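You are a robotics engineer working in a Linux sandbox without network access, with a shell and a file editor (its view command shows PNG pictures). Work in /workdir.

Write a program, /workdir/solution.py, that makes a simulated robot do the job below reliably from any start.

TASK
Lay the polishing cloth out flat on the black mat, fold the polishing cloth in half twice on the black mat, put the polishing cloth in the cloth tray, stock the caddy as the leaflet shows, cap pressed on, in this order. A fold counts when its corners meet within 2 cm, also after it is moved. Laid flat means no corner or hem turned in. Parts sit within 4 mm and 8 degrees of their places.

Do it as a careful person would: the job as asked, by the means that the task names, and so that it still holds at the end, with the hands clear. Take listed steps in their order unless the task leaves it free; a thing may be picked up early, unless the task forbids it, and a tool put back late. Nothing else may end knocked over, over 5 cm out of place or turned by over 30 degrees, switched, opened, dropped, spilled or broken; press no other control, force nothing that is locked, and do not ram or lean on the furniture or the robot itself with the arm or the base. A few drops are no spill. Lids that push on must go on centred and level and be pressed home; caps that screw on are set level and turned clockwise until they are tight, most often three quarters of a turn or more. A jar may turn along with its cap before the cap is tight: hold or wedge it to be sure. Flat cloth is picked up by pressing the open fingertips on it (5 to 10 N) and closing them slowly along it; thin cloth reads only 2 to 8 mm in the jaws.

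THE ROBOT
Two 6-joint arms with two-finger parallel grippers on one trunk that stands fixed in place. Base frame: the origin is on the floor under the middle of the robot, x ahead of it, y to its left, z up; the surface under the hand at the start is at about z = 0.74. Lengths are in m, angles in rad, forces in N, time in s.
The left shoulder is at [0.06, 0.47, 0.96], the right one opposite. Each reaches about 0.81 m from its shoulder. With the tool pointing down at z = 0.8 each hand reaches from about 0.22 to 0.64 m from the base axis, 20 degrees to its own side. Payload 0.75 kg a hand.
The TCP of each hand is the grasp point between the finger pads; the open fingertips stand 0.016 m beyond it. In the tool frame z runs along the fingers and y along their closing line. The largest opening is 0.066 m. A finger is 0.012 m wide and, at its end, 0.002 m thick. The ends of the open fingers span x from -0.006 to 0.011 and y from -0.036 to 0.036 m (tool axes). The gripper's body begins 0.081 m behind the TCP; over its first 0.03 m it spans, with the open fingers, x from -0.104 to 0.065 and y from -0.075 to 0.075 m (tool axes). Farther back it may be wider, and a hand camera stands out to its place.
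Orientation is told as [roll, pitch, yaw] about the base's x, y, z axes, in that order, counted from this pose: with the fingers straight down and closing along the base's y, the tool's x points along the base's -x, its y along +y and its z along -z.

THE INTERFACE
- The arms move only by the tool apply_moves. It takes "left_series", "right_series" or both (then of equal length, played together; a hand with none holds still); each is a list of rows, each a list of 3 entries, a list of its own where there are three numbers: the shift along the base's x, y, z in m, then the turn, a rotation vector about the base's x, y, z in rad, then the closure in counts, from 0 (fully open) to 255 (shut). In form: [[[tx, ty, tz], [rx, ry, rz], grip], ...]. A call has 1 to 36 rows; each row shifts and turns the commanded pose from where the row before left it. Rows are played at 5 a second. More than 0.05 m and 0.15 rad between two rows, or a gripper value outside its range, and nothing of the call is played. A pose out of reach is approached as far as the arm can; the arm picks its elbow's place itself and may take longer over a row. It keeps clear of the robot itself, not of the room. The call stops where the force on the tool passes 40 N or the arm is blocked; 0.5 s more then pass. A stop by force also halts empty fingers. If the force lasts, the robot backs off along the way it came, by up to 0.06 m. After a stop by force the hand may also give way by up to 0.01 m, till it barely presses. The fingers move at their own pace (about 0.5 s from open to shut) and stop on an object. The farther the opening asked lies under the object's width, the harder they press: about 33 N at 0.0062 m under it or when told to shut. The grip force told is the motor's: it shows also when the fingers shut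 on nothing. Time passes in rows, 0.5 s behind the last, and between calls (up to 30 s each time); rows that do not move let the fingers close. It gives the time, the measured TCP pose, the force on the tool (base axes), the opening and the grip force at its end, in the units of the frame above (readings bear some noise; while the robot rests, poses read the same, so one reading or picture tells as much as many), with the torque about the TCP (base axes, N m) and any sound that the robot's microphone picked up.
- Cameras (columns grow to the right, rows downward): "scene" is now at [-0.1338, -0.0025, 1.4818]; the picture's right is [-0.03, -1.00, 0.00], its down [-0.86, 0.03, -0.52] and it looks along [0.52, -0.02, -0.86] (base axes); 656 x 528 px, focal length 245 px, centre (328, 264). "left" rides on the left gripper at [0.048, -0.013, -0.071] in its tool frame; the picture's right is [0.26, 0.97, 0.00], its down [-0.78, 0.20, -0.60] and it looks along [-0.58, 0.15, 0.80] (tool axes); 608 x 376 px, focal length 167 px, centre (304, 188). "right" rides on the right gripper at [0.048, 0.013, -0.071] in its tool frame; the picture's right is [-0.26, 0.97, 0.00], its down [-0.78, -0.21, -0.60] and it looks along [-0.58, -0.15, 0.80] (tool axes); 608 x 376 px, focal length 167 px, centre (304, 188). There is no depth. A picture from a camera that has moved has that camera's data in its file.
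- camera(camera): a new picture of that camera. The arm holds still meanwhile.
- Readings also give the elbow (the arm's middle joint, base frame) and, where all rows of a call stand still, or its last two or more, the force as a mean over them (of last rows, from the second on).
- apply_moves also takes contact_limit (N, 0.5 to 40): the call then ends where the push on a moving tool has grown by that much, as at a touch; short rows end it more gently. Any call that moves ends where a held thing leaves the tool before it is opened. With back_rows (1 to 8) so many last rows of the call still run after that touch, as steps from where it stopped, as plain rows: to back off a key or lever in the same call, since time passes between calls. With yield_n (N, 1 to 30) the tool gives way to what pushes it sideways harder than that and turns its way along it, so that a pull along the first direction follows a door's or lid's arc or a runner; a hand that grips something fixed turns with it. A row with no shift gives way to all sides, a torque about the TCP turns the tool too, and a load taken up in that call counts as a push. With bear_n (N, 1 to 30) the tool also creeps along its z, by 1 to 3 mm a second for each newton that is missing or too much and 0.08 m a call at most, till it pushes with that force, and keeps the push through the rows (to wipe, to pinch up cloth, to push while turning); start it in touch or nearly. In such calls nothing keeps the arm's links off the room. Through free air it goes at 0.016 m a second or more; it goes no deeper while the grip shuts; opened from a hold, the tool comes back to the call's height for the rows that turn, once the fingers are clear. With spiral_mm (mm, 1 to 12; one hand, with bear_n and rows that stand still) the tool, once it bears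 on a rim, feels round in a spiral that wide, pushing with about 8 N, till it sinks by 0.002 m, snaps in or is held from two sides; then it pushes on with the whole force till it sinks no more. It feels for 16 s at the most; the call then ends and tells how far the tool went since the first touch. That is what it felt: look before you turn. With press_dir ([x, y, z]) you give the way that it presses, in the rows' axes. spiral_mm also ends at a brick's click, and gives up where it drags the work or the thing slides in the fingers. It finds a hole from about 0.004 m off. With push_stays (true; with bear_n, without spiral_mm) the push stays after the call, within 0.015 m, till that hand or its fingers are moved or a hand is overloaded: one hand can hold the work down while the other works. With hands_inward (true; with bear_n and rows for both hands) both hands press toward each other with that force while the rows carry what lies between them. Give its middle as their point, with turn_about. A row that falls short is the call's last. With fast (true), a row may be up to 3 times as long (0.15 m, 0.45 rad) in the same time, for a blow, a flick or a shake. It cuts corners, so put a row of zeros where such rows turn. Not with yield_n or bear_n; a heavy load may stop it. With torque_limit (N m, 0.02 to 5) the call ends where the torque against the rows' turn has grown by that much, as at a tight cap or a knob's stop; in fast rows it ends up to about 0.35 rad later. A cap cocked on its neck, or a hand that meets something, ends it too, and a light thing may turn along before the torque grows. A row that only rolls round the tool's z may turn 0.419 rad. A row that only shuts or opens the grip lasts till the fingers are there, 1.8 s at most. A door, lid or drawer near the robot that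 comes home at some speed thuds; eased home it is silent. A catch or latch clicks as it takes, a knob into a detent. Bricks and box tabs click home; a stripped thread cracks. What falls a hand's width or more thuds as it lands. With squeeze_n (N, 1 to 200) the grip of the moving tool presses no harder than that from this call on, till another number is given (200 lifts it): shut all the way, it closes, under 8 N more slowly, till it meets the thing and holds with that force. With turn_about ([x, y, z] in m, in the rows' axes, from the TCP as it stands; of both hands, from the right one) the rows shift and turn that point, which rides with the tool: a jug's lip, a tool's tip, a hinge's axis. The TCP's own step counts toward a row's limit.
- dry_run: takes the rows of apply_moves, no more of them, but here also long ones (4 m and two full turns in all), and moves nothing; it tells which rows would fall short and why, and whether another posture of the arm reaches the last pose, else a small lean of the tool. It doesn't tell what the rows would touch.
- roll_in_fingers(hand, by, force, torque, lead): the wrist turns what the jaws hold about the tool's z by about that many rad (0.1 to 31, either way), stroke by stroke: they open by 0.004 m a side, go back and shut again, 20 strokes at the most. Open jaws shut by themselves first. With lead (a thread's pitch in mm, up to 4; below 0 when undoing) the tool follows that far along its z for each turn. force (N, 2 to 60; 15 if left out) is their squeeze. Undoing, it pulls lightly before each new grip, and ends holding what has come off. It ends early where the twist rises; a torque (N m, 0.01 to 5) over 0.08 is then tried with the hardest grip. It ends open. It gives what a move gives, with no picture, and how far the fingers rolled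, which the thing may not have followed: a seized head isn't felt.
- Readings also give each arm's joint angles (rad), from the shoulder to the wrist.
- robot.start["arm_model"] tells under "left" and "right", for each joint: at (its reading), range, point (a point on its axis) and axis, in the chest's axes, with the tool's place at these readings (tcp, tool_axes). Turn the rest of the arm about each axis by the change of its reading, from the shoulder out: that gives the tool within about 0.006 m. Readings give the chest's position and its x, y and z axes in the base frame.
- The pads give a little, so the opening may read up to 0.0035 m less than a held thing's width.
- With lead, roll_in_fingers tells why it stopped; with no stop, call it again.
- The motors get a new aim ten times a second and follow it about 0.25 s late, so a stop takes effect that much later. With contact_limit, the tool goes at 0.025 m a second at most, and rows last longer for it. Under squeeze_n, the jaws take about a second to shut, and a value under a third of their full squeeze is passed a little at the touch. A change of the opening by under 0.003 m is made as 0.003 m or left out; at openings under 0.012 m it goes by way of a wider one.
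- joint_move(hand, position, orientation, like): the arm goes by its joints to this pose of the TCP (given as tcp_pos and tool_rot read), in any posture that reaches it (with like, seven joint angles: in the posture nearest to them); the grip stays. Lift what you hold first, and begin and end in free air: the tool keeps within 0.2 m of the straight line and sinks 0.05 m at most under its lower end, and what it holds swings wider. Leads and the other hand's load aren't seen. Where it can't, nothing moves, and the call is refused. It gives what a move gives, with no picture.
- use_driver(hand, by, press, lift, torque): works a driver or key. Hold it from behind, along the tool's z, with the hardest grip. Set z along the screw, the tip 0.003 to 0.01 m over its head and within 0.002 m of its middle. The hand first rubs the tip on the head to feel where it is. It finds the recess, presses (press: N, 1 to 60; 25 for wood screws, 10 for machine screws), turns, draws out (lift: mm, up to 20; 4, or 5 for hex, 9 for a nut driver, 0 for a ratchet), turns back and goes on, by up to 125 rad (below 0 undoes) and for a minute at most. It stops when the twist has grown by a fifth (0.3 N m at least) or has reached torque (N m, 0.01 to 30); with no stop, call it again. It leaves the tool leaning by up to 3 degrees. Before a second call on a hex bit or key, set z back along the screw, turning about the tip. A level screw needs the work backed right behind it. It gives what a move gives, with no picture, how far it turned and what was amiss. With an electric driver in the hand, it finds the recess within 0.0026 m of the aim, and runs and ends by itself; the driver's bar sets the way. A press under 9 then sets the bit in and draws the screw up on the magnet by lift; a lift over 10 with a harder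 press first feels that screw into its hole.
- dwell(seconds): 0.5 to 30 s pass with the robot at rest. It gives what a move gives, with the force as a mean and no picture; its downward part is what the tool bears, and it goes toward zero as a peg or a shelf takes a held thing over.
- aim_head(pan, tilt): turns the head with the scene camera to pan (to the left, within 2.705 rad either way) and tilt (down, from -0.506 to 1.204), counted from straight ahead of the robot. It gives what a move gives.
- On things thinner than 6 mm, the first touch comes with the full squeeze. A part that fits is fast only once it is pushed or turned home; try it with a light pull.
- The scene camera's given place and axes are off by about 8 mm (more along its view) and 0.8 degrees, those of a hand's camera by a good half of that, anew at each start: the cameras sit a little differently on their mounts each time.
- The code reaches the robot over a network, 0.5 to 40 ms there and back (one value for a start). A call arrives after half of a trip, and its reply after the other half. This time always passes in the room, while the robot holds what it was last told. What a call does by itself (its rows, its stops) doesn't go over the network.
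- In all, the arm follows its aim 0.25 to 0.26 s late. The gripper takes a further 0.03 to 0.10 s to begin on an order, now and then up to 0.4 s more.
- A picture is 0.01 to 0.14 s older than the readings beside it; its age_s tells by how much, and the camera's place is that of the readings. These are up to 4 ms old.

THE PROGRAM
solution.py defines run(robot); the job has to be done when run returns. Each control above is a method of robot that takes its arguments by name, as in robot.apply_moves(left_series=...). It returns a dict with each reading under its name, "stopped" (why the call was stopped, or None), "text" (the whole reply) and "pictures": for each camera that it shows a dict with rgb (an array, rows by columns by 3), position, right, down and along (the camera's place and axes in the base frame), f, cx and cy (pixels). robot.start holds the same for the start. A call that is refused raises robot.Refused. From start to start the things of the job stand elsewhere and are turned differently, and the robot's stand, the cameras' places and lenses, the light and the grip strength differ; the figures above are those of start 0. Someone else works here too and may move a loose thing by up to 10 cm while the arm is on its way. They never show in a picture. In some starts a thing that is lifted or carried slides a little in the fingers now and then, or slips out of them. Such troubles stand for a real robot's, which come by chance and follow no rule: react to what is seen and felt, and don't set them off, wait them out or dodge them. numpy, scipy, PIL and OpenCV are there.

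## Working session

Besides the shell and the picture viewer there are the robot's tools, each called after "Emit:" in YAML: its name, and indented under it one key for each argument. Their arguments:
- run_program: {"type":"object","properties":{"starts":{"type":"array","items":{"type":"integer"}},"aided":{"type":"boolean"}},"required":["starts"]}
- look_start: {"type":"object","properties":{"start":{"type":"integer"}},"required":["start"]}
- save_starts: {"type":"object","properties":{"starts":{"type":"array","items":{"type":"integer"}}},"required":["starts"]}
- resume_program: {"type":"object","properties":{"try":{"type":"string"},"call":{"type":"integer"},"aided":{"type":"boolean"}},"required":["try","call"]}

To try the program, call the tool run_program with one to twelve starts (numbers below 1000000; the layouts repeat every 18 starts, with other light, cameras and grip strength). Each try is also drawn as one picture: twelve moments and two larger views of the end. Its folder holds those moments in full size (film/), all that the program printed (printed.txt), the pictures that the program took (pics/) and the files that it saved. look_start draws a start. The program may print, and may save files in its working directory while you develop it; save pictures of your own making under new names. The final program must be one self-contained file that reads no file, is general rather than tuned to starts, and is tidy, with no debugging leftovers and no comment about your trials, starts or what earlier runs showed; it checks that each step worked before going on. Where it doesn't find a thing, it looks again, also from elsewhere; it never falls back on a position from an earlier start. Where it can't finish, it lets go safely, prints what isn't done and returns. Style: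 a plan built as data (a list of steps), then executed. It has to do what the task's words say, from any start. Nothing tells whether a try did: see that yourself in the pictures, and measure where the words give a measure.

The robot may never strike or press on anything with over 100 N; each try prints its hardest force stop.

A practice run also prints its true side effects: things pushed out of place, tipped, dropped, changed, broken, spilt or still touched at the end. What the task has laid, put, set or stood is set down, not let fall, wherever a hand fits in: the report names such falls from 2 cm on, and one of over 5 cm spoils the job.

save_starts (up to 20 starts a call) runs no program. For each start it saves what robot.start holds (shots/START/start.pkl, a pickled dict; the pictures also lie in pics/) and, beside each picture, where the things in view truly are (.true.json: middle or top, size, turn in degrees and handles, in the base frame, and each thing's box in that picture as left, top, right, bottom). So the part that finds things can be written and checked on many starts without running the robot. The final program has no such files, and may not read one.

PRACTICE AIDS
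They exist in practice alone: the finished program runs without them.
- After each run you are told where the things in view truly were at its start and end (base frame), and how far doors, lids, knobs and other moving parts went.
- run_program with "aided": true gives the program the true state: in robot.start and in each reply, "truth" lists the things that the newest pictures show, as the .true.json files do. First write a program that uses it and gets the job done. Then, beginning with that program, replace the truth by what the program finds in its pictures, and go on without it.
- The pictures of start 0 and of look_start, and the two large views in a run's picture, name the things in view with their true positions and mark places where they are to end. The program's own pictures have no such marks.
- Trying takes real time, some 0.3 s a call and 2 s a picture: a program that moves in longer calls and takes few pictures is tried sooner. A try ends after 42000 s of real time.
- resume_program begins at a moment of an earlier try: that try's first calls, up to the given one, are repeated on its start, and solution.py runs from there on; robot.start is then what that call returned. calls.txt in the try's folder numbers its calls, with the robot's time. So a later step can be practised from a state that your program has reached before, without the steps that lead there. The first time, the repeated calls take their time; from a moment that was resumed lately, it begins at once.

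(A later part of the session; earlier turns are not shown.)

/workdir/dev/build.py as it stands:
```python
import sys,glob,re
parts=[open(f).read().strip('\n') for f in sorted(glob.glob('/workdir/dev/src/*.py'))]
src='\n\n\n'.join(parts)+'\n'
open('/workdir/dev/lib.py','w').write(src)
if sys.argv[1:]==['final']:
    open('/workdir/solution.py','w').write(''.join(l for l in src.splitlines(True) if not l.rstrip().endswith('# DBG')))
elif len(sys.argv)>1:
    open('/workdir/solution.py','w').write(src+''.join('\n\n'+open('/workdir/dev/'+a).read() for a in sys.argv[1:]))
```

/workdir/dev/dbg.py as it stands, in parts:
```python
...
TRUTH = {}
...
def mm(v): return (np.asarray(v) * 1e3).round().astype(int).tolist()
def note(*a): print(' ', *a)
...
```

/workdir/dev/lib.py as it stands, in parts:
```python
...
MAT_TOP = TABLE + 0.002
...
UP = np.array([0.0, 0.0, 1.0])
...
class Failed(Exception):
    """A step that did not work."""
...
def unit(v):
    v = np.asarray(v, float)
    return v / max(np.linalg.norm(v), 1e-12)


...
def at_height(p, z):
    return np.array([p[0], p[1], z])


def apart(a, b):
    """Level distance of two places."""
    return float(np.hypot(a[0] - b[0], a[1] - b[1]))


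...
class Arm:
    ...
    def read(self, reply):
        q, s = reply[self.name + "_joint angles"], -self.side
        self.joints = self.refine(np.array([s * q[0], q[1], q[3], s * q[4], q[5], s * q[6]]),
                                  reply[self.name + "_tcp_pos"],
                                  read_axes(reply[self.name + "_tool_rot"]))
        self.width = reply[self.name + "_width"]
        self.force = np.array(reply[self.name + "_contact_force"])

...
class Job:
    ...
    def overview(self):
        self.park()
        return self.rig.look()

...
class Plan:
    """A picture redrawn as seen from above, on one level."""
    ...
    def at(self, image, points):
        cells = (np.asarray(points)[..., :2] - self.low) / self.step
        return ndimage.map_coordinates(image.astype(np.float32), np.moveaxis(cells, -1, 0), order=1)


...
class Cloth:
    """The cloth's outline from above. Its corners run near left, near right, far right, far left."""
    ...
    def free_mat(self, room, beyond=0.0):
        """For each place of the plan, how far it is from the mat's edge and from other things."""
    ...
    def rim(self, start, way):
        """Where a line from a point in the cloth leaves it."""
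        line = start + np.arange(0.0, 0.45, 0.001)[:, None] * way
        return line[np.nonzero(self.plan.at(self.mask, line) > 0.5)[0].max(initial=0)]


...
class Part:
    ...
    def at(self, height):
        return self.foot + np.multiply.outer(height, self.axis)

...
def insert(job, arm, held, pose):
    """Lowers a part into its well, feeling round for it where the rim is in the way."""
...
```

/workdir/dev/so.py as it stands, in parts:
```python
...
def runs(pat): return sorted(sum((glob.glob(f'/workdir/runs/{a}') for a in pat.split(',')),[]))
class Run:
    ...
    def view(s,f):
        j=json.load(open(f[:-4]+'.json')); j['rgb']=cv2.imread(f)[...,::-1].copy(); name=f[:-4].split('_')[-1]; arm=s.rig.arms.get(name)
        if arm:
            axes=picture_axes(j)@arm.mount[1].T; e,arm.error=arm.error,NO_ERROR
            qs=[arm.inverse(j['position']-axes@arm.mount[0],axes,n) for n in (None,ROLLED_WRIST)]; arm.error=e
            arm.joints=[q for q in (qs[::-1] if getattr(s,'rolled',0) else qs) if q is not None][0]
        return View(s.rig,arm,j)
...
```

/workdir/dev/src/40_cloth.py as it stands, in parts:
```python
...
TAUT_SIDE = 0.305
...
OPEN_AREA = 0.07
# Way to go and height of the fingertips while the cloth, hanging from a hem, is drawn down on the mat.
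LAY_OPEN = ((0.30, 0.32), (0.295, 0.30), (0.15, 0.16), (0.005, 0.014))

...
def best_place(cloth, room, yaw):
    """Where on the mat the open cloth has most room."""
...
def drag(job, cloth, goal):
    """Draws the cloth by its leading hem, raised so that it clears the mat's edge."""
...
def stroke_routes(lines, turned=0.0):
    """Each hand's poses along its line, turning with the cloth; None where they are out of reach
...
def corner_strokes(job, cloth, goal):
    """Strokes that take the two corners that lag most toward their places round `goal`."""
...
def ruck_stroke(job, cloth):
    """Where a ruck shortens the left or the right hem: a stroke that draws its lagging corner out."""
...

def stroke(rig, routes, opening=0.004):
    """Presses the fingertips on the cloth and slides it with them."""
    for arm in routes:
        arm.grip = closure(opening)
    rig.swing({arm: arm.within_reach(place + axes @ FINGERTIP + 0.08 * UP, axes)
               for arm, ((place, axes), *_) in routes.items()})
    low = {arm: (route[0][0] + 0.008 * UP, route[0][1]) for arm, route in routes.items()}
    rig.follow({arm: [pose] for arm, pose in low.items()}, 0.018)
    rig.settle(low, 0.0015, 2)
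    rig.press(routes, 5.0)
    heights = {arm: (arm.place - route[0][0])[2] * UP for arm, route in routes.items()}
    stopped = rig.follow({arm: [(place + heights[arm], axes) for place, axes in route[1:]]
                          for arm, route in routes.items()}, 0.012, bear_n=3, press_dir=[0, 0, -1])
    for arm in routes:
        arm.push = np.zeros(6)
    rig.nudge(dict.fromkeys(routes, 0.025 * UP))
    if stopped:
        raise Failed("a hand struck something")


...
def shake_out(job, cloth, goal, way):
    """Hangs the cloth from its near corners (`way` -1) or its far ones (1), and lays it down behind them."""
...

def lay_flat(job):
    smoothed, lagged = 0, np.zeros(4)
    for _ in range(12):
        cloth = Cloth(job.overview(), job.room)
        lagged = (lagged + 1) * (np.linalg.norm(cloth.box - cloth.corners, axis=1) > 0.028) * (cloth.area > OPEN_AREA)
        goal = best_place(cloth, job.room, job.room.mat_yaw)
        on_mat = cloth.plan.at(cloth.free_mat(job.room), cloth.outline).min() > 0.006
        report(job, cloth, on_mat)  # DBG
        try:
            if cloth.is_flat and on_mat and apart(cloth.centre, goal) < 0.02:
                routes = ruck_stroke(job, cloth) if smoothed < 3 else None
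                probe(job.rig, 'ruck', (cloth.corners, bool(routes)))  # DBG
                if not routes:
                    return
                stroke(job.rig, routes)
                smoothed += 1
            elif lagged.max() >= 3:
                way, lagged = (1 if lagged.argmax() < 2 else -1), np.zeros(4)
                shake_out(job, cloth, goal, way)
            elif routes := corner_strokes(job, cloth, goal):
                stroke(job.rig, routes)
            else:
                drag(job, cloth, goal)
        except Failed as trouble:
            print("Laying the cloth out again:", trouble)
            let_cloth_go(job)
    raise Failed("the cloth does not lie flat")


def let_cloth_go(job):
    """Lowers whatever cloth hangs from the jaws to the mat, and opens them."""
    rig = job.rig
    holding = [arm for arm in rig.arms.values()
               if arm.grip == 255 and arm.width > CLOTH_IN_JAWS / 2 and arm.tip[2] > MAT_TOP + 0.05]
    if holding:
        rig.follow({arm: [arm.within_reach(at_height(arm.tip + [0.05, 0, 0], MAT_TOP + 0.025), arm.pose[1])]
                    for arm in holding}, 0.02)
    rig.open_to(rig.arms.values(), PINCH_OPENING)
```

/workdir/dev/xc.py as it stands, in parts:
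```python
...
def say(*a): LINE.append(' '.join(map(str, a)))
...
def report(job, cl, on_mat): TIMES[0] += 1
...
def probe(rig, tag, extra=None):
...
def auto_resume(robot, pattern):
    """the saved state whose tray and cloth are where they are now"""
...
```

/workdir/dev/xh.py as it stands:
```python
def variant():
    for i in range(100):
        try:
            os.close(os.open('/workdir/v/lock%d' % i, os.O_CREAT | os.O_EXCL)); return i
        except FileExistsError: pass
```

```bash
cd /workdir; ls runs | tail -12; ls runs/139* runs/140* runs/141* | head -40; cat dev/lf.py; cat dev/src/25_survey.py
```

```text
132_start467
133_start491
134_start467
135_start491
136_start467
137_start491
138_start491
139_start467
140_start491
141_start491
142_start492
142_start493
runs/139_start467:
calls.txt
film.png
printed.txt
res.pkl
solution.py

runs/140_start491:
calls.txt
film.png
printed.txt
res.pkl
solution.py

runs/141_start491:
calls.txt
film.png
printed.txt
res.pkl
solution.py
# lay_flat sequence: lf.py RUN first count cols [calibration run]
import sys; sys.path.insert(0,'/workdir/dev')
from so import *
r=runs(sys.argv[1])[0]; R=Run(runs(sys.argv[5])[0] if len(sys.argv)>5 else r); a,n,cols=map(int,sys.argv[2:5]); tiles=[]
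sc=sorted(glob.glob(r+'/pics/*scene.png'),key=lambda f:int(os.path.basename(f).split('_')[0]))
if len(sys.argv)<=5: sc=R.scenes
for f in sc[a:a+n]:
    v=R.view(f); p=Plan(v,MAT_TOP,(0.19,-0.3),(0.7,0.3 if len(sys.argv)>5 else .5),0.002); im=np.ascontiguousarray(np.clip(p.rgb,0,255).astype(np.uint8)[::-1,::-1,::-1])
    cv2.putText(im,os.path.basename(f)[:3],(3,14),0,.5,(255,255,255),1); tiles.append(im)
while len(tiles)%cols: tiles.append(0*tiles[0])
cv2.imwrite('/workdir/v/a.png',np.vstack([np.hstack(tiles[i:i+cols]) for i in range(0,len(tiles),cols)]))
# ---------------------------------------------------------------- the job's state

CLEAR_HEIGHT = TABLE + 0.15
# For the left hand, mirrored for the right: x, y, z, yaw from outward, lean, spin.
SURVEY_POSES = (
    (0.36, 0.16, 0.98, -0.1, -0.25, 0.0),
    (0.33, 0.15, 0.93, -0.2, 0.35, 1.0),
    (0.44, 0.13, 0.93, 0.5, 0.10, 2.1),
    (0.53, 0.17, 0.95, -0.7, 0.30, 0.6),
    (0.55, 0.30, 0.94, 0.1, 0.00, -0.9),
    (0.47, 0.20, 0.92, -0.1, 0.45, -2.1),
    (0.38, 0.33, 0.95, -0.8, 0.20, -0.3),
    (0.30, 0.22, 0.96, 0.6, 0.15, -0.7),
)


class Job:
    """The rig and what is known of the room and the things."""

    def __init__(self, robot):
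        self.rig = Rig(robot)
        self.room = self.tray = self.caddy = self.leaflet = None
        self.parts, self.stocked = {}, []
        self.cap_pressed = False
        self.caddy_shift = np.zeros(3)
        self.fold_heading = 0.0

    def rest_pose(self, arm):
        return np.array([0.2, arm.side * 0.44, 1.03]), tool_axes(-arm.side * 0.2)

    def off_wall(self, pose):
        """The pose, moved so far from the side wall that the hand can turn."""
        return np.maximum(pose[0], [-np.inf, self.room.right + 0.17, -np.inf]) if self.room else pose[0], pose[1]

    def lift(self, *arms):
        """Takes the fingertips straight up, above all that stands on the table, and away from the wall."""
        low = [arm for arm in arms if arm.tip[2] < CLEAR_HEIGHT - 0.018]
        if not low:
            return
        try:
            high = {arm: arm.within_reach(at_height(arm.tip, CLEAR_HEIGHT), arm.pose[1]) for arm in low}
            self.rig.follow({arm: [pose, self.off_wall(pose)] for arm, pose in high.items()}, 0.035)
        except Failed:
            self.rig.nudge({arm: (CLEAR_HEIGHT - arm.tip[2]) * UP for arm in low}, rows=6)

    def approach(self, arm, pose):
        """Brings an empty hand over the table, and straight down to a pose."""
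        above = at_height(pose[0], max(pose[0][2], CLEAR_HEIGHT + 0.01)), pose[1]
        self.park(*(other for other in self.rig.arms.values() if other is not arm))
        self.lift(arm)
        self.rig.swing({arm: self.off_wall(above)})
        if self.rig.follow({arm: [above, pose]}):
            raise Failed("a hand struck something")

    def look_from(self, arm, pose):
        self.approach(arm, pose)
        self.rig.call("dwell", seconds=0.5)
        return self.rig.look(arm)

    def park(self, *arms):
        """Takes the hands out of the head's view of the table."""
        arms = arms or self.rig.arms.values()
        away = [arm for arm in arms if np.linalg.norm(arm.place - self.rest_pose(arm)[0]) > 0.04]
        if away:
            self.lift(*away)
            self.rig.swing({arm: self.rest_pose(arm) for arm in away})

    def overview(self):
        self.park()
        return self.rig.look()

    def find_tray(self, view):
        """Looks for the tray; where the cloth hides its outline, it is where it was last seen."""
        try:
            self.tray = find_tray(view, self.room)
        except Failed:
            if self.tray is None:
                raise
        return self.tray


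def survey(job):
    """Calibrates cameras and arms on the edges of the mat and the table."""
    rig = job.rig
    rig.call("aim_head", pan=0.0, tilt=0.95)
    scene = job.overview()
    room = rough_room(scene)
    room, _ = adjust(rig, room, [scene], [table_outline(scene)], (10, 6, 4))
    taken = {arm: [] for arm in rig.arms.values()}
    for x, y, z, yaw, lean, spin in SURVEY_POSES:
        goals = {}
        for arm in taken:
            place = np.array([x, arm.side * y, z])
            axes = tool_axes(arm.outward(place) + arm.side * yaw, lean) @ rot_z(arm.side * spin)
            goals[arm] = place, axes
        rig.swing(goals)
        rig.call("dwell", seconds=0.5)
        for arm, views in taken.items():
            views.append(rig.look(arm))
    views, outlines = [scene], [table_outline(scene)]
    for own in taken.values():
        hidden = finger_shadow(own)
        views += own
        outlines += [table_outline(view, hidden) for view in own]
    job.room, shares = adjust(rig, room, views, outlines, (30, 25, 20, 14, 10, 6, 4, 3, 2, 2, 1.5))
    if min(shares.values()) < 0.25:
        raise Failed("the pictures of the mat and the table do not agree")
```

```bash
cd /workdir; for d in runs/12[59]_* runs/110_* runs/103_*; do s=${d##*start}; echo "$d L$((s%18)) $(grep -o 'flat[0-9]*' $d/printed.txt | tr '\n' ' ') $(grep -o ' r[0-9]*/[0-9]*' $d/printed.txt | tr '\n' ' ')"; done | sort -k2 ; cat runs/139*/printed.txt
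```

```text
runs/110_start450 L0 flat5   r296/299  r299/303 
runs/129_start486 L0 flat5 flat9   r297/298  r304/301  r303/296  r300/298  r299/299 
runs/103_start342 L0 flat8  
runs/129_start468 L0 flat8   r297/292  r297/296  r297/302  r304/294 
runs/103_start343 L1 flat4  
runs/125_start469 L1 flat4   r300/304 
runs/110_start451 L1 flat4   r304/302 
runs/103_start352 L10 flat3  
runs/110_start442 L10 flat4   r299/302 
runs/125_start460 L10 flat5   r289/305  r299/304 
runs/125_start461 L11 flat4   r303/304 
runs/103_start353 L11 flat5  
runs/110_start443 L11 flat5   r303/304 
runs/125_start462 L12 flat6   r306/303 
runs/110_start444 L12 flat8   r298/303  r298/301  r297/304  r302/307 
runs/125_start463 L13 flat4   r301/306 
runs/110_start445 L13 flat4   r302/303 
runs/110_start446 L14 flat4   r300/303 
runs/125_start464 L14 flat4   r302/302 
runs/103_start356 L14 flat5  
runs/125_start465 L15 flat4   r300/302 
runs/110_start447 L15 flat4   r301/303 
runs/110_start448 L16 flat5   r296/305  r303/305 
runs/125_start466 L16 flat5   r297/299  r303/306 
runs/129_start467 L17 flat flat flat flat flat  
runs/103_start359 L17 flat4  
runs/129_start485 L17 flat7   r295/295  r301/300 
runs/110_start449 L17 flat7   r295/296  r303/298  r303/300 
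runs/110_start452 L2 flat flat flat24   r292/299  r301/296  r301/300 
runs/103_start344 L2 flat flat4 flat6 flat9  
runs/129_start488 L2 flat10 flat15   r292/296  r298/302  r306/291  r299/304  r298/285  r305/286  r299/296  r300/295 
runs/129_start470 L2 flat7   r298/292  r302/295  r303/297  r301/295 
runs/103_start345 L3 flat4  
runs/129_start471 L3 flat4   r300/301 
runs/103_start346 L4 flat4  
runs/129_start472 L4 flat4   r300/301 
runs/103_start347 L5 flat flat flat flat flat  
runs/129_start491 L5 flat flat flat17   r304/291  r303/300 
runs/129_start473 L5 flat4   r286/305  r302/306 
runs/110_start455 L5 flat4   r292/304  r301/304 
runs/125_start456 L6 flat6   r296/300  r297/300  r302/303 
runs/103_start349 L7 flat4  
runs/125_start457 L7 flat4   r300/305 
runs/103_start350 L8 flat4  
runs/125_start458 L8 flat4   r300/302 
runs/125_start459 L9 flat4   r299/301 

ERR Failed('the cloth does not lie flat') ['main:2482', 'lay_flat:1158']
```

View /workdir/runs/139_start467/film.png

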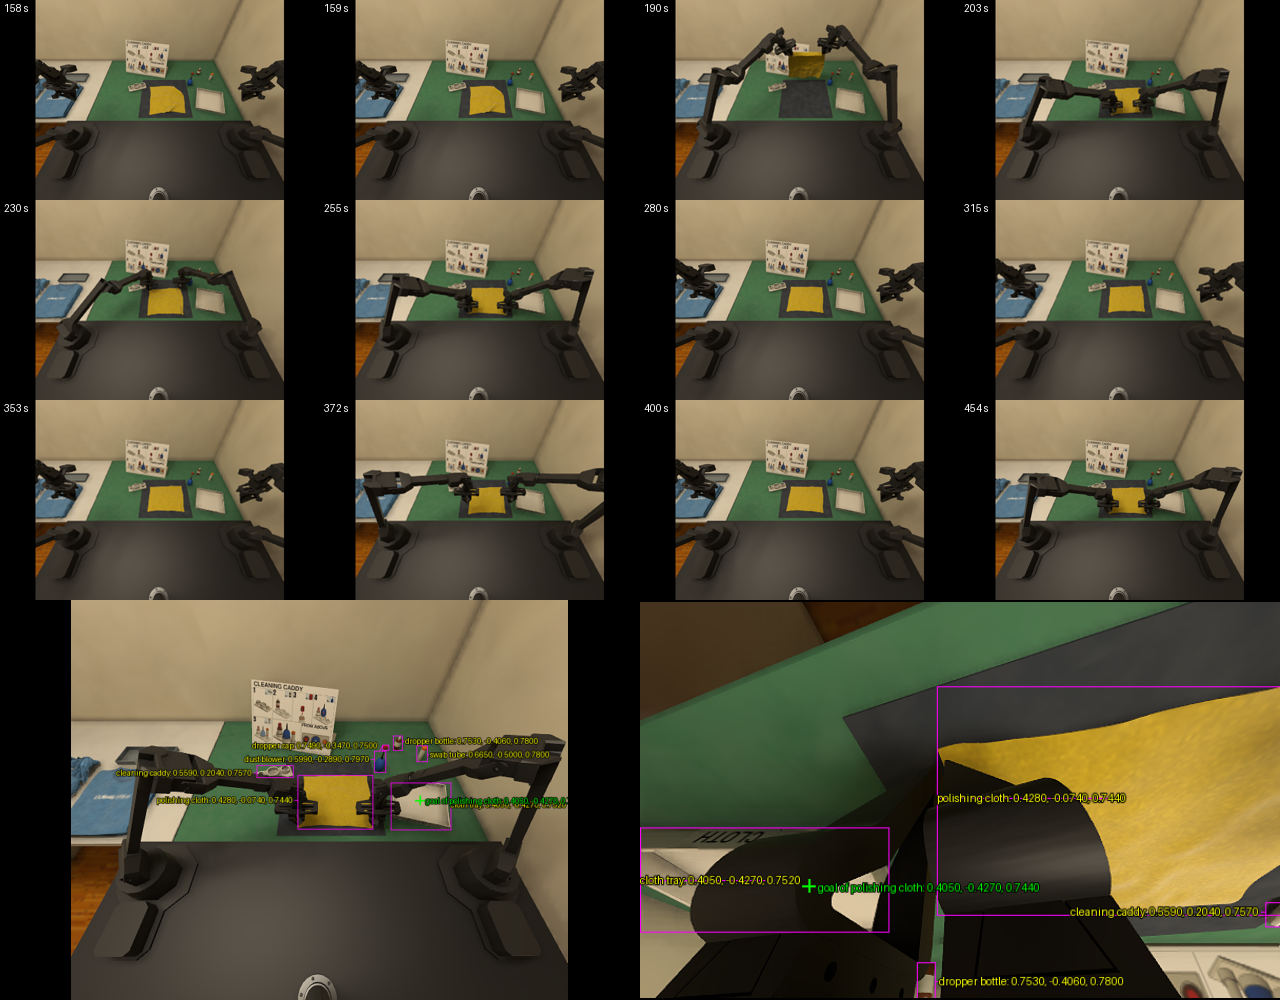

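```bash
cd /workdir; python3 - <<'E'
p='/workdir/dev/src/40_cloth.py'; s=open(p).read()
a=s.index("def lay_flat(job):"); b=s.index("def let_cloth_go(job):")
s=s[:a]+'''def hem_to_hang_from(cloth, shaken):
    """The hem across from a corner that is turned in; with none, mostly the near one."""
    lags = np.linalg.norm(cloth.box - cloth.corners, axis=1)
    if lags.max() > 0.028:
        return 1 if lags.argmax() < 2 else -1
    return 1 if shaken % 3 == 2 or cloth.area < OPEN_AREA else -1


def lay_flat(job):
    smoothed = shaken = in_vain = 0
    for _ in range(18):
        cloth = Cloth(job.overview(), job.room)
        goal = best_place(cloth, job.room, job.room.mat_yaw)
        on_mat = cloth.plan.at(cloth.free_mat(job.room), cloth.outline).min() > 0.006
        in_vain = 0 if cloth.is_flat else in_vain + (apart(cloth.centre, goal) < 0.1)
        report(job, cloth, on_mat)  # DBG
        try:
            if cloth.is_flat and on_mat and apart(cloth.centre, goal) < 0.02:
                routes = ruck_stroke(job, cloth) if smoothed < 3 else None
                probe(job.rig, 'ruck', (cloth.corners, bool(routes)))  # DBG
                if not routes:
                    return
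                stroke(job.rig, routes)
                smoothed += 1
            elif in_vain >= (3 if shaken else 5):
                way, shaken, in_vain = hem_to_hang_from(cloth, shaken), shaken + 1, 0
                note('SHAKE', way)  # DBG
                shake_out(job, cloth, goal, way)
            elif routes := corner_strokes(job, cloth, goal):
                stroke(job.rig, routes)
            else:
                drag(job, cloth, goal)
        except Failed as trouble:
            print("Laying the cloth out again:", trouble)
            let_cloth_go(job)
    raise Failed("the cloth does not lie flat")


'''+s[b:]
open(p,'w').write(s)
E
cat > dev/x56.py <<'E'
TABLES = [((0.30, 0.32), (0.295, 0.30), (0.15, 0.16), (0.005, 0.014)),
          ((0.36, 0.32), (0.35, 0.30), (0.29, 0.277), (0.22, 0.24), (0.12, 0.135), (0.005, 0.014)),
          ((0.27, 0.32), (0.27, 0.30), (0.285, 0.27), (0.27, 0.245), (0.15, 0.145), (0.005, 0.014))]
def main(robot):
    global LAY_OPEN
    try:
        job = auto_resume(robot, '129_*[69][17]'); STAGE[0] = 'flat'; rig = job.rig
        for k in (1, 2, 0, 1, 2, 0, 1, 2):
            LAY_OPEN = TABLES[k]
            cloth = Cloth(job.overview(), job.room)
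            try: shake_out(job, cloth, best_place(cloth, job.room, job.room.mat_yaw), -1)
            except Failed as e: say(e); let_cloth_go(job)
            cloth = Cloth(job.overview(), job.room); c = cloth.corners
            say('T%d' % k, cloth.is_flat, mm(np.linalg.norm(np.roll(c, -1, 0) - c, axis=1)), TRUTH['polishing cloth']['lies_open'])
    finally: print(' | '.join(LINE))
E
rm -f v/lock*; python3 dev/build.py dbg.py xh.py xc.py x56.py; ls runs/129_start467 runs/129_start491
```

```text
runs/129_start467:
calls.txt
film.png
printed.txt
res.pkl
solution.py
state37.pkl

runs/129_start491:
calls.txt
film.png
printed.txt
res.pkl
solution.py
state265.pkl
state302.pkl
state317.pkl
state37.pkl
state406.pkl
state437.pkl
```

Emit:
resume_program:
  try: "129_start467"
  call: 96
  aided: true

```text
start 467: the program ran to its end; ended at 614 s after 248 calls; force stops 0; side effects: none; picture: runs/143_start467/film.png
truly, at the start (base frame, m): polishing cloth middle [0.363, 0.294, 0.754], its own corners [[0.311, 0.366, 0.741], [0.277, 0.201, 0.745], [0.458, 0.208, 0.755], [0.456, 0.375, 0.741]], 37% lying open; black mat top [0.455, -0.05, 0.742], turned -90.0 degrees; cloth tray top [0.405, -0.427, 0.744], turned -105.0 degrees; cleaning caddy middle [0.559, 0.204, 0.757], turned 107.0 degrees; dropper bottle middle [0.753, -0.406, 0.78], turned -103.0 degrees; dust blower middle [0.599, -0.289, 0.797], turned 49.0 degrees; swab tube middle [0.665, -0.5, 0.78], turned 71.0 degrees; dropper cap middle [0.749, -0.347, 0.75], turned 21.0 degrees; cloth tray middle [0.405, -0.427, 0.752], turned -105.0 degrees
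truly, at the end (base frame, m): polishing cloth middle [0.415, -0.011, 0.744], its own corners [[0.27, 0.147, 0.743], [0.257, -0.142, 0.752], [0.548, -0.169, 0.744], [0.562, 0.126, 0.764]], 98% lying open; black mat top [0.455, -0.05, 0.742], turned -90.0 degrees; cloth tray top [0.405, -0.427, 0.744], turned -105.0 degrees; cleaning caddy middle [0.559, 0.204, 0.757], turned 107.0 degrees; dropper bottle middle [0.753, -0.406, 0.78], turned -103.0 degrees; dust blower middle [0.599, -0.289, 0.797], turned 49.0 degrees; swab tube middle [0.665, -0.5, 0.78], turned 71.0 degrees; dropper cap middle [0.749, -0.347, 0.75], turned 21.0 degrees; cloth tray middle [0.405, -0.427, 0.752], turned -105.0 degrees
T1 False [291, 301, 295, 284] 0.96 | T2 False [295, 297, 295, 296] 0.98 | T0 False [280, 298, 293, 284] 0.96 | T1 False [290, 291, 299, 269] 0.94 | T2 False [274, 299, 296, 298] 0.97 | T0 False [291, 296, 292, 283] 0.97 | T1 False [274, 289, 292, 283] 0.93 | T2 True [290, 291, 293, 312] 0.98
```

Emit:
resume_program:
  try: "129_start491"
  call: 92
  aided: true

```text
start 491: the program ran to its end; ended at 585 s after 248 calls; force stops 0; side effects: none; picture: runs/144_start491/film.png
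truly, at the start (base frame, m): polishing cloth middle [0.409, 0.319, 0.741], its own corners [[0.254, 0.477, 0.741], [0.251, 0.175, 0.741], [0.555, 0.167, 0.742], [0.558, 0.467, 0.741]], 100% lying open; black mat top [0.455, -0.05, 0.742], turned -90.0 degrees; cloth tray top [0.38, -0.397, 0.744], turned -94.0 degrees; cleaning caddy middle [0.594, 0.324, 0.756], turned 98.0 degrees; dropper bottle middle [0.705, -0.269, 0.78], turned 14.0 degrees; dust blower middle [0.714, -0.375, 0.797], turned 174.0 degrees; swab tube middle [0.567, -0.531, 0.78], turned 108.0 degrees; dropper cap middle [0.612, -0.306, 0.75], turned 33.0 degrees; cloth tray middle [0.38, -0.397, 0.752], turned -94.0 degrees
truly, at the end (base frame, m): polishing cloth middle [0.413, -0.002, 0.743], its own corners [[0.267, 0.146, 0.756], [0.256, -0.137, 0.752], [0.554, -0.153, 0.743], [0.558, 0.147, 0.743]], 99% lying open; black mat top [0.455, -0.05, 0.742], turned -90.0 degrees; cloth tray top [0.38, -0.397, 0.744], turned -94.0 degrees; cleaning caddy middle [0.594, 0.324, 0.756], turned 98.0 degrees; dropper bottle middle [0.705, -0.269, 0.78], turned 14.0 degrees; dust blower middle [0.714, -0.375, 0.797], turned 174.0 degrees; swab tube middle [0.567, -0.531, 0.78], turned 108.0 degrees; dropper cap middle [0.612, -0.306, 0.75], turned 33.0 degrees; cloth tray middle [0.38, -0.397, 0.752], turned -94.0 degrees
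T1 False [291, 291, 295, 283] 0.98 | T2 False [281, 296, 291, 290] 1.0 | T0 False [287, 294, 297, 271] 0.98 | T1 False [272, 289, 292, 252] 0.92 | T2 True [289, 289, 295, 293] 1.0 | T0 False [287, 296, 289, 282] 0.98 | T1 False [274, 286, 297, 281] 0.97 | T2 False [278, 297, 289, 283] 0.99
```

```bash
cd /workdir; ls runs/143_start467 runs/143_start467/pics | head -30; cat dev/so.py
```

```text
runs/143_start467:
calls.txt
film
film.png
pics
printed.txt
res.pkl
solution.py

runs/143_start467/pics:
118_scene.json
118_scene.png
119_scene.json
119_scene.png
121_scene.json
121_scene.png
155_scene.json
155_scene.png
156_scene.json
156_scene.png
187_scene.json
187_scene.png
188_scene.json
188_scene.png
222_scene.json
222_scene.png
223_scene.json
223_scene.png
258_scene.json
258_scene.png
# offline scene views of runs
import sys,glob,os,json,pickle; sys.path.insert(0,'/workdir/dev')
import lib
from lib import *
np.set_printoptions(precision=3,suppress=True,linewidth=190)
lib.probe=lib.report=lambda *a:0; lib.note=lambda *a:0
def runs(pat): return sorted(sum((glob.glob(f'/workdir/runs/{a}') for a in pat.split(',')),[]))
class Run:
    def __init__(s,r):
        s.r=r; s.name=r.split('/')[-1].replace('start',''); st=sorted(glob.glob(r+'/state*.pkl'),key=lambda f:int(f.split('state')[-1][:-4]))
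        s.ok=bool(st)
        if not st: return
        room,se,arms,s.truth,_=pickle.load(open(st[-1],'rb'))
        class Rb: start=pickle.load(open('/workdir/shots/0/start.pkl','rb'))
        s.rig=Rig(Rb); s.rig.scene_error=se; s.room=Room(room)
        for h,a in s.rig.arms.items(): a.error,a.mount=arms[h][:2]
        s.pics=sorted(glob.glob(r+'/pics/*.png'),key=lambda f:int(os.path.basename(f).split('_')[0]))
        s.scenes=[f for f in s.pics if 'scene' in f and int(os.path.basename(f).split('_')[0])>5]
        s.calls=[l.split() for l in open(r+'/calls.txt') if l.split() and l.split()[0].isdigit()]
        s.res=pickle.load(open(r+'/res.pkl','rb')) if os.path.exists(r+'/res.pkl') else []
    def view(s,f):
        j=json.load(open(f[:-4]+'.json')); j['rgb']=cv2.imread(f)[...,::-1].copy(); name=f[:-4].split('_')[-1]; arm=s.rig.arms.get(name)
        if arm:
            axes=picture_axes(j)@arm.mount[1].T; e,arm.error=arm.error,NO_ERROR
            qs=[arm.inverse(j['position']-axes@arm.mount[0],axes,n) for n in (None,ROLLED_WRIST)]; arm.error=e
            arm.joints=[q for q in (qs[::-1] if getattr(s,'rolled',0) else qs) if q is not None][0]
        return View(s.rig,arm,j)
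    def at(s,rec,off=0): return s.pics[len(s.pics)-1-sum(1 for c in s.calls if c[3].startswith('camera') and int(c[0])>rec['call'])+off]
    def mine(s,p): return s.room.mat+(np.asarray(p)-s.truth['black mat*']['top'])@rot_z(s.room.mat_yaw).T
```

```bash
cd /workdir; cat > dev/lg.py <<'E'
# lg.py RUN calib step cols
import sys; sys.path.insert(0,'/workdir/dev')
from so import *
tiles=[]
for rn,cal in zip(sys.argv[3::2],sys.argv[4::2]):
    r=runs(rn)[0]; R=Run(runs(cal)[0]); step,cols=map(int,sys.argv[1:3])
    sc=sorted(glob.glob(r+'/pics/*scene.png'),key=lambda f:int(os.path.basename(f).split('_')[0]))
    for f in sc[::-1][::step][:8][::-1]:
        v=R.view(f); p=Plan(v,MAT_TOP,(0.21,-0.24),(0.63,0.2),0.00125); im=np.ascontiguousarray(np.clip(p.rgb,0,255).astype(np.uint8)[::-1,::-1,::-1])
        cv2.putText(im,os.path.basename(f)[:3],(3,14),0,.5,(255,255,255),1); tiles.append(im)
while len(tiles)%cols: tiles.append(0*tiles[0])
cv2.imwrite('/workdir/v/a.png',np.vstack([np.hstack(tiles[i:i+cols]) for i in range(0,len(tiles),cols)]))
E
python3 dev/lg.py 2 4 '143*' 129_start467 '144*' 129_start491
```

```text
(no output)
```

View /workdir/v/a.png

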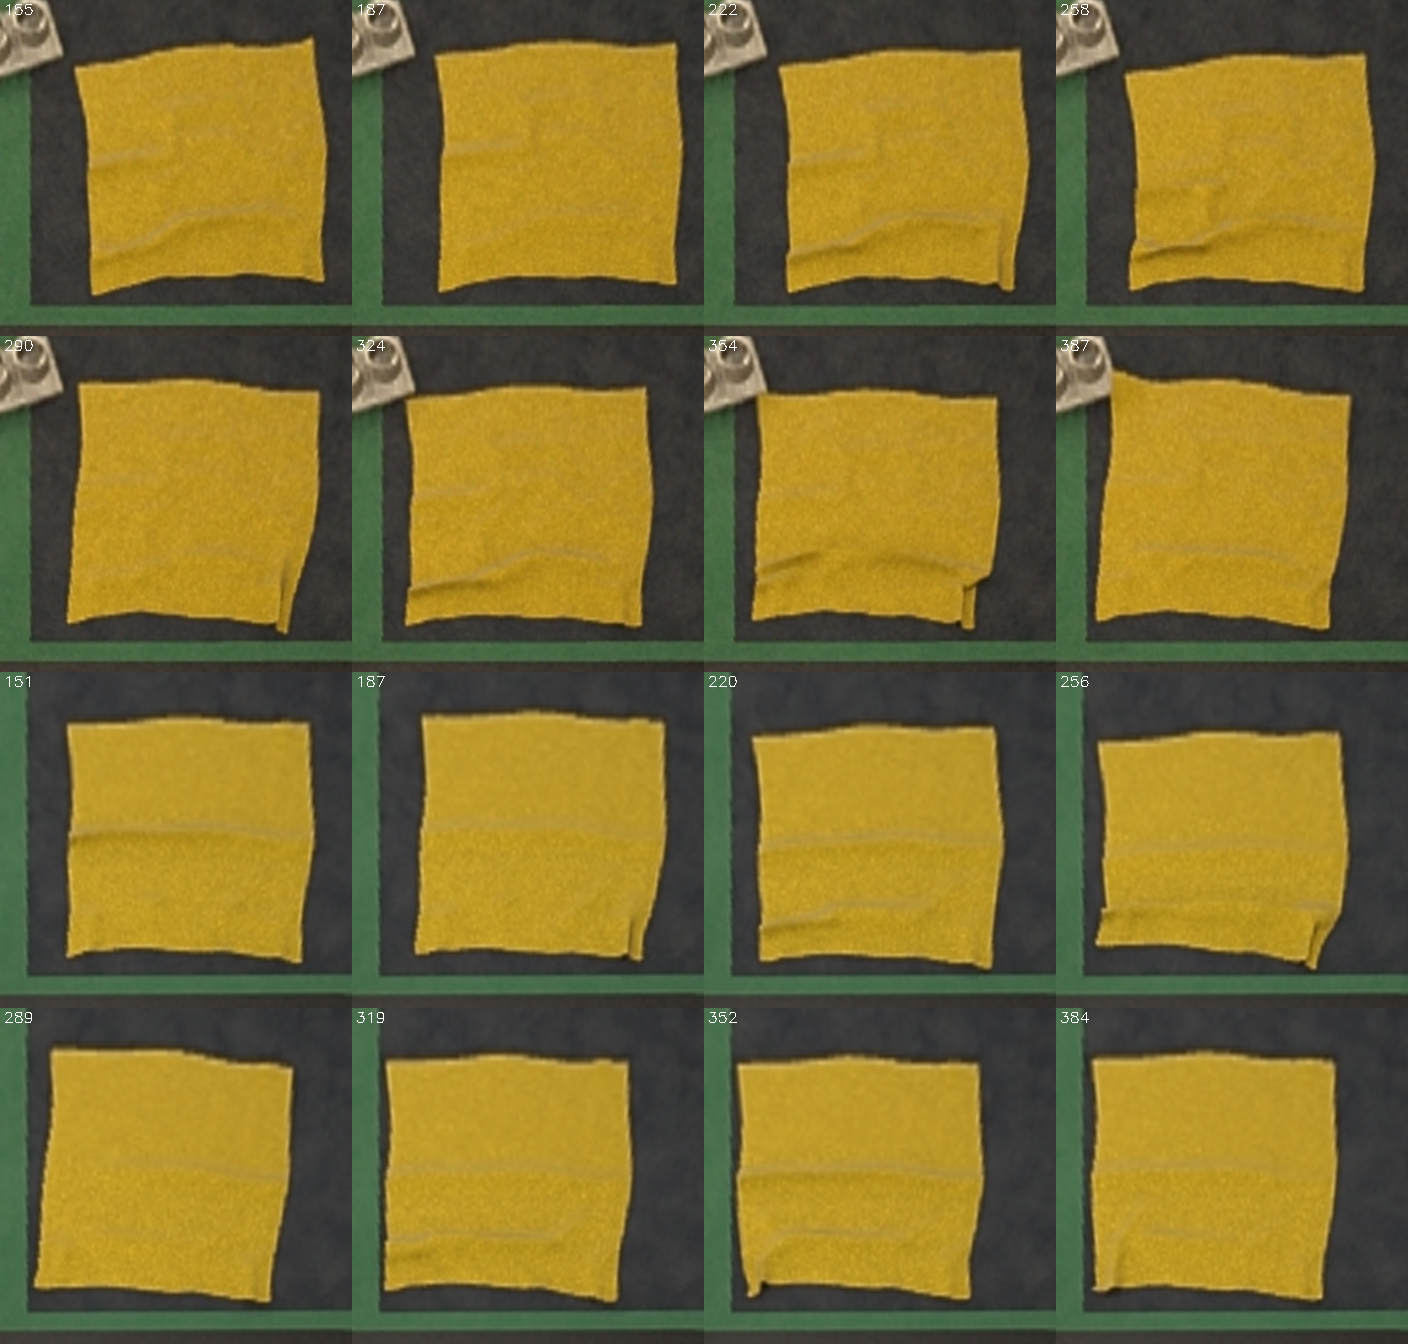

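```bash
cd /workdir; python3 - <<'E'
p='/workdir/dev/src/40_cloth.py'; s=open(p).read()
s=s.replace("LAY_OPEN = ((0.30, 0.32), (0.295, 0.30), (0.15, 0.16), (0.005, 0.014))","LAY_OPEN = ((0.27, 0.32), (0.27, 0.30), (0.285, 0.27), (0.27, 0.245), (0.15, 0.145), (0.005, 0.014))")
a=s.index("def stroke(rig, routes")
s=s[:a]+'''def stretch_strokes(job, cloth):
    """Where a ruck shortens a hem: strokes of both hands that draw its ends apart."""
    edges = np.roll(cloth.corners, -1, 0) - cloth.corners
    missing = TAUT_SIDE - np.linalg.norm(edges, axis=1)
    k = np.argmax(missing)
    along, pull = unit(edges[k]), min(missing[k], 0.04) / 2 + 0.006
    inward = np.cross(UP, along)
    for inset, arms in itertools.product((0.025, 0.05, 0.075, 0.1), itertools.permutations(job.rig.arms.values())):
        middle = at_height(cloth.corners[k] + edges[k] / 2 + inset * inward, MAT_TOP)
        routes = stroke_routes({arm: cloth.rim(middle, way) + np.outer([-0.02, pull - 0.02], way)
                                for arm, way in zip(arms, (along, -along))})
        if routes:
            return routes
    return None


'''+s[a:]
open(p,'w').write(s)
E
cat > dev/x57.py <<'E'
def main(robot):
    global LAY_OPEN
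    try:
        job = auto_resume(robot, '129_*[69][17]'); STAGE[0] = 'flat'; rig = job.rig
        LAY_OPEN = ((0.36, 0.32), (0.35, 0.30), (0.29, 0.277), (0.22, 0.24), (0.12, 0.135), (0.005, 0.014))
        for k in range(2):
            cloth = Cloth(job.overview(), job.room)
            shake_out(job, cloth, best_place(cloth, job.room, job.room.mat_yaw), -1)
            for i in range(5):
                cloth = Cloth(job.overview(), job.room); c = cloth.corners
                say(cloth.is_flat, mm(np.linalg.norm(np.roll(c, -1, 0) - c, axis=1)), TRUTH['polishing cloth']['top_z'])
                if i == 4: break
                routes = stretch_strokes(job, cloth)
                if routes: stroke(rig, routes)
                else: say('none')
    finally: print(' | '.join(LINE))
E
rm -f v/lock*; python3 dev/build.py dbg.py xh.py xc.py x57.py
```

```text
(no output)
```

Emit:
resume_program:
  try: "129_start467"
  call: 96
  aided: true

```text
start 467: the program ran to its end; ended at 442 s after 173 calls; force stops 0; side effects: none; picture: runs/145_start467/film.png
truly, at the start (base frame, m): polishing cloth middle [0.363, 0.294, 0.754], its own corners [[0.311, 0.366, 0.741], [0.277, 0.201, 0.745], [0.458, 0.208, 0.755], [0.456, 0.375, 0.741]], 37% lying open; black mat top [0.455, -0.05, 0.742], turned -90.0 degrees; cloth tray top [0.405, -0.427, 0.744], turned -105.0 degrees; cleaning caddy middle [0.559, 0.204, 0.757], turned 107.0 degrees; dropper bottle middle [0.753, -0.406, 0.78], turned -103.0 degrees; dust blower middle [0.599, -0.289, 0.797], turned 49.0 degrees; swab tube middle [0.665, -0.5, 0.78], turned 71.0 degrees; dropper cap middle [0.749, -0.347, 0.75], turned 21.0 degrees; cloth tray middle [0.405, -0.427, 0.752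], turned -105.0 degrees
truly, at the end (base frame, m): polishing cloth middle [0.385, -0.042, 0.743], its own corners [[0.242, 0.124, 0.743], [0.233, -0.143, 0.741], [0.518, -0.201, 0.749], [0.54, 0.093, 0.743]], 99% lying open; black mat top [0.455, -0.05, 0.742], turned -90.0 degrees; cloth tray top [0.405, -0.427, 0.744], turned -105.0 degrees; cleaning caddy middle [0.559, 0.204, 0.757], turned 107.0 degrees; dropper bottle middle [0.753, -0.406, 0.78], turned -103.0 degrees; dust blower middle [0.599, -0.289, 0.797], turned 49.0 degrees; swab tube middle [0.665, -0.5, 0.78], turned 71.0 degrees; dropper cap middle [0.749, -0.347, 0.75], turned 21.0 degrees; cloth tray middle [0.405, -0.427, 0.752], turned -105.0 degrees
False [287, 302, 294, 280] 0.755 | False [285, 301, 297, 306] 0.75 | True [295, 302, 292, 304] 0.75 | True [295, 297, 294, 305] 0.753 | True [296, 301, 296, 302] 0.748 | False [257, 276, 296, 269] 0.766 | False [266, 286, 295, 284] 0.762 | False [269, 294, 294, 297] 0.755 | False [276, 297, 295, 301] 0.756 | False [280, 297, 298, 301] 0.755
```

```bash
cd /workdir; sed -i 's/\[::step\]\[:8\]/[::step][:12]/; s/0.00125/0.0016/' dev/lg.py; python3 dev/lg.py 1 6 '145*' 129_start467
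```

```text
(no output)
```

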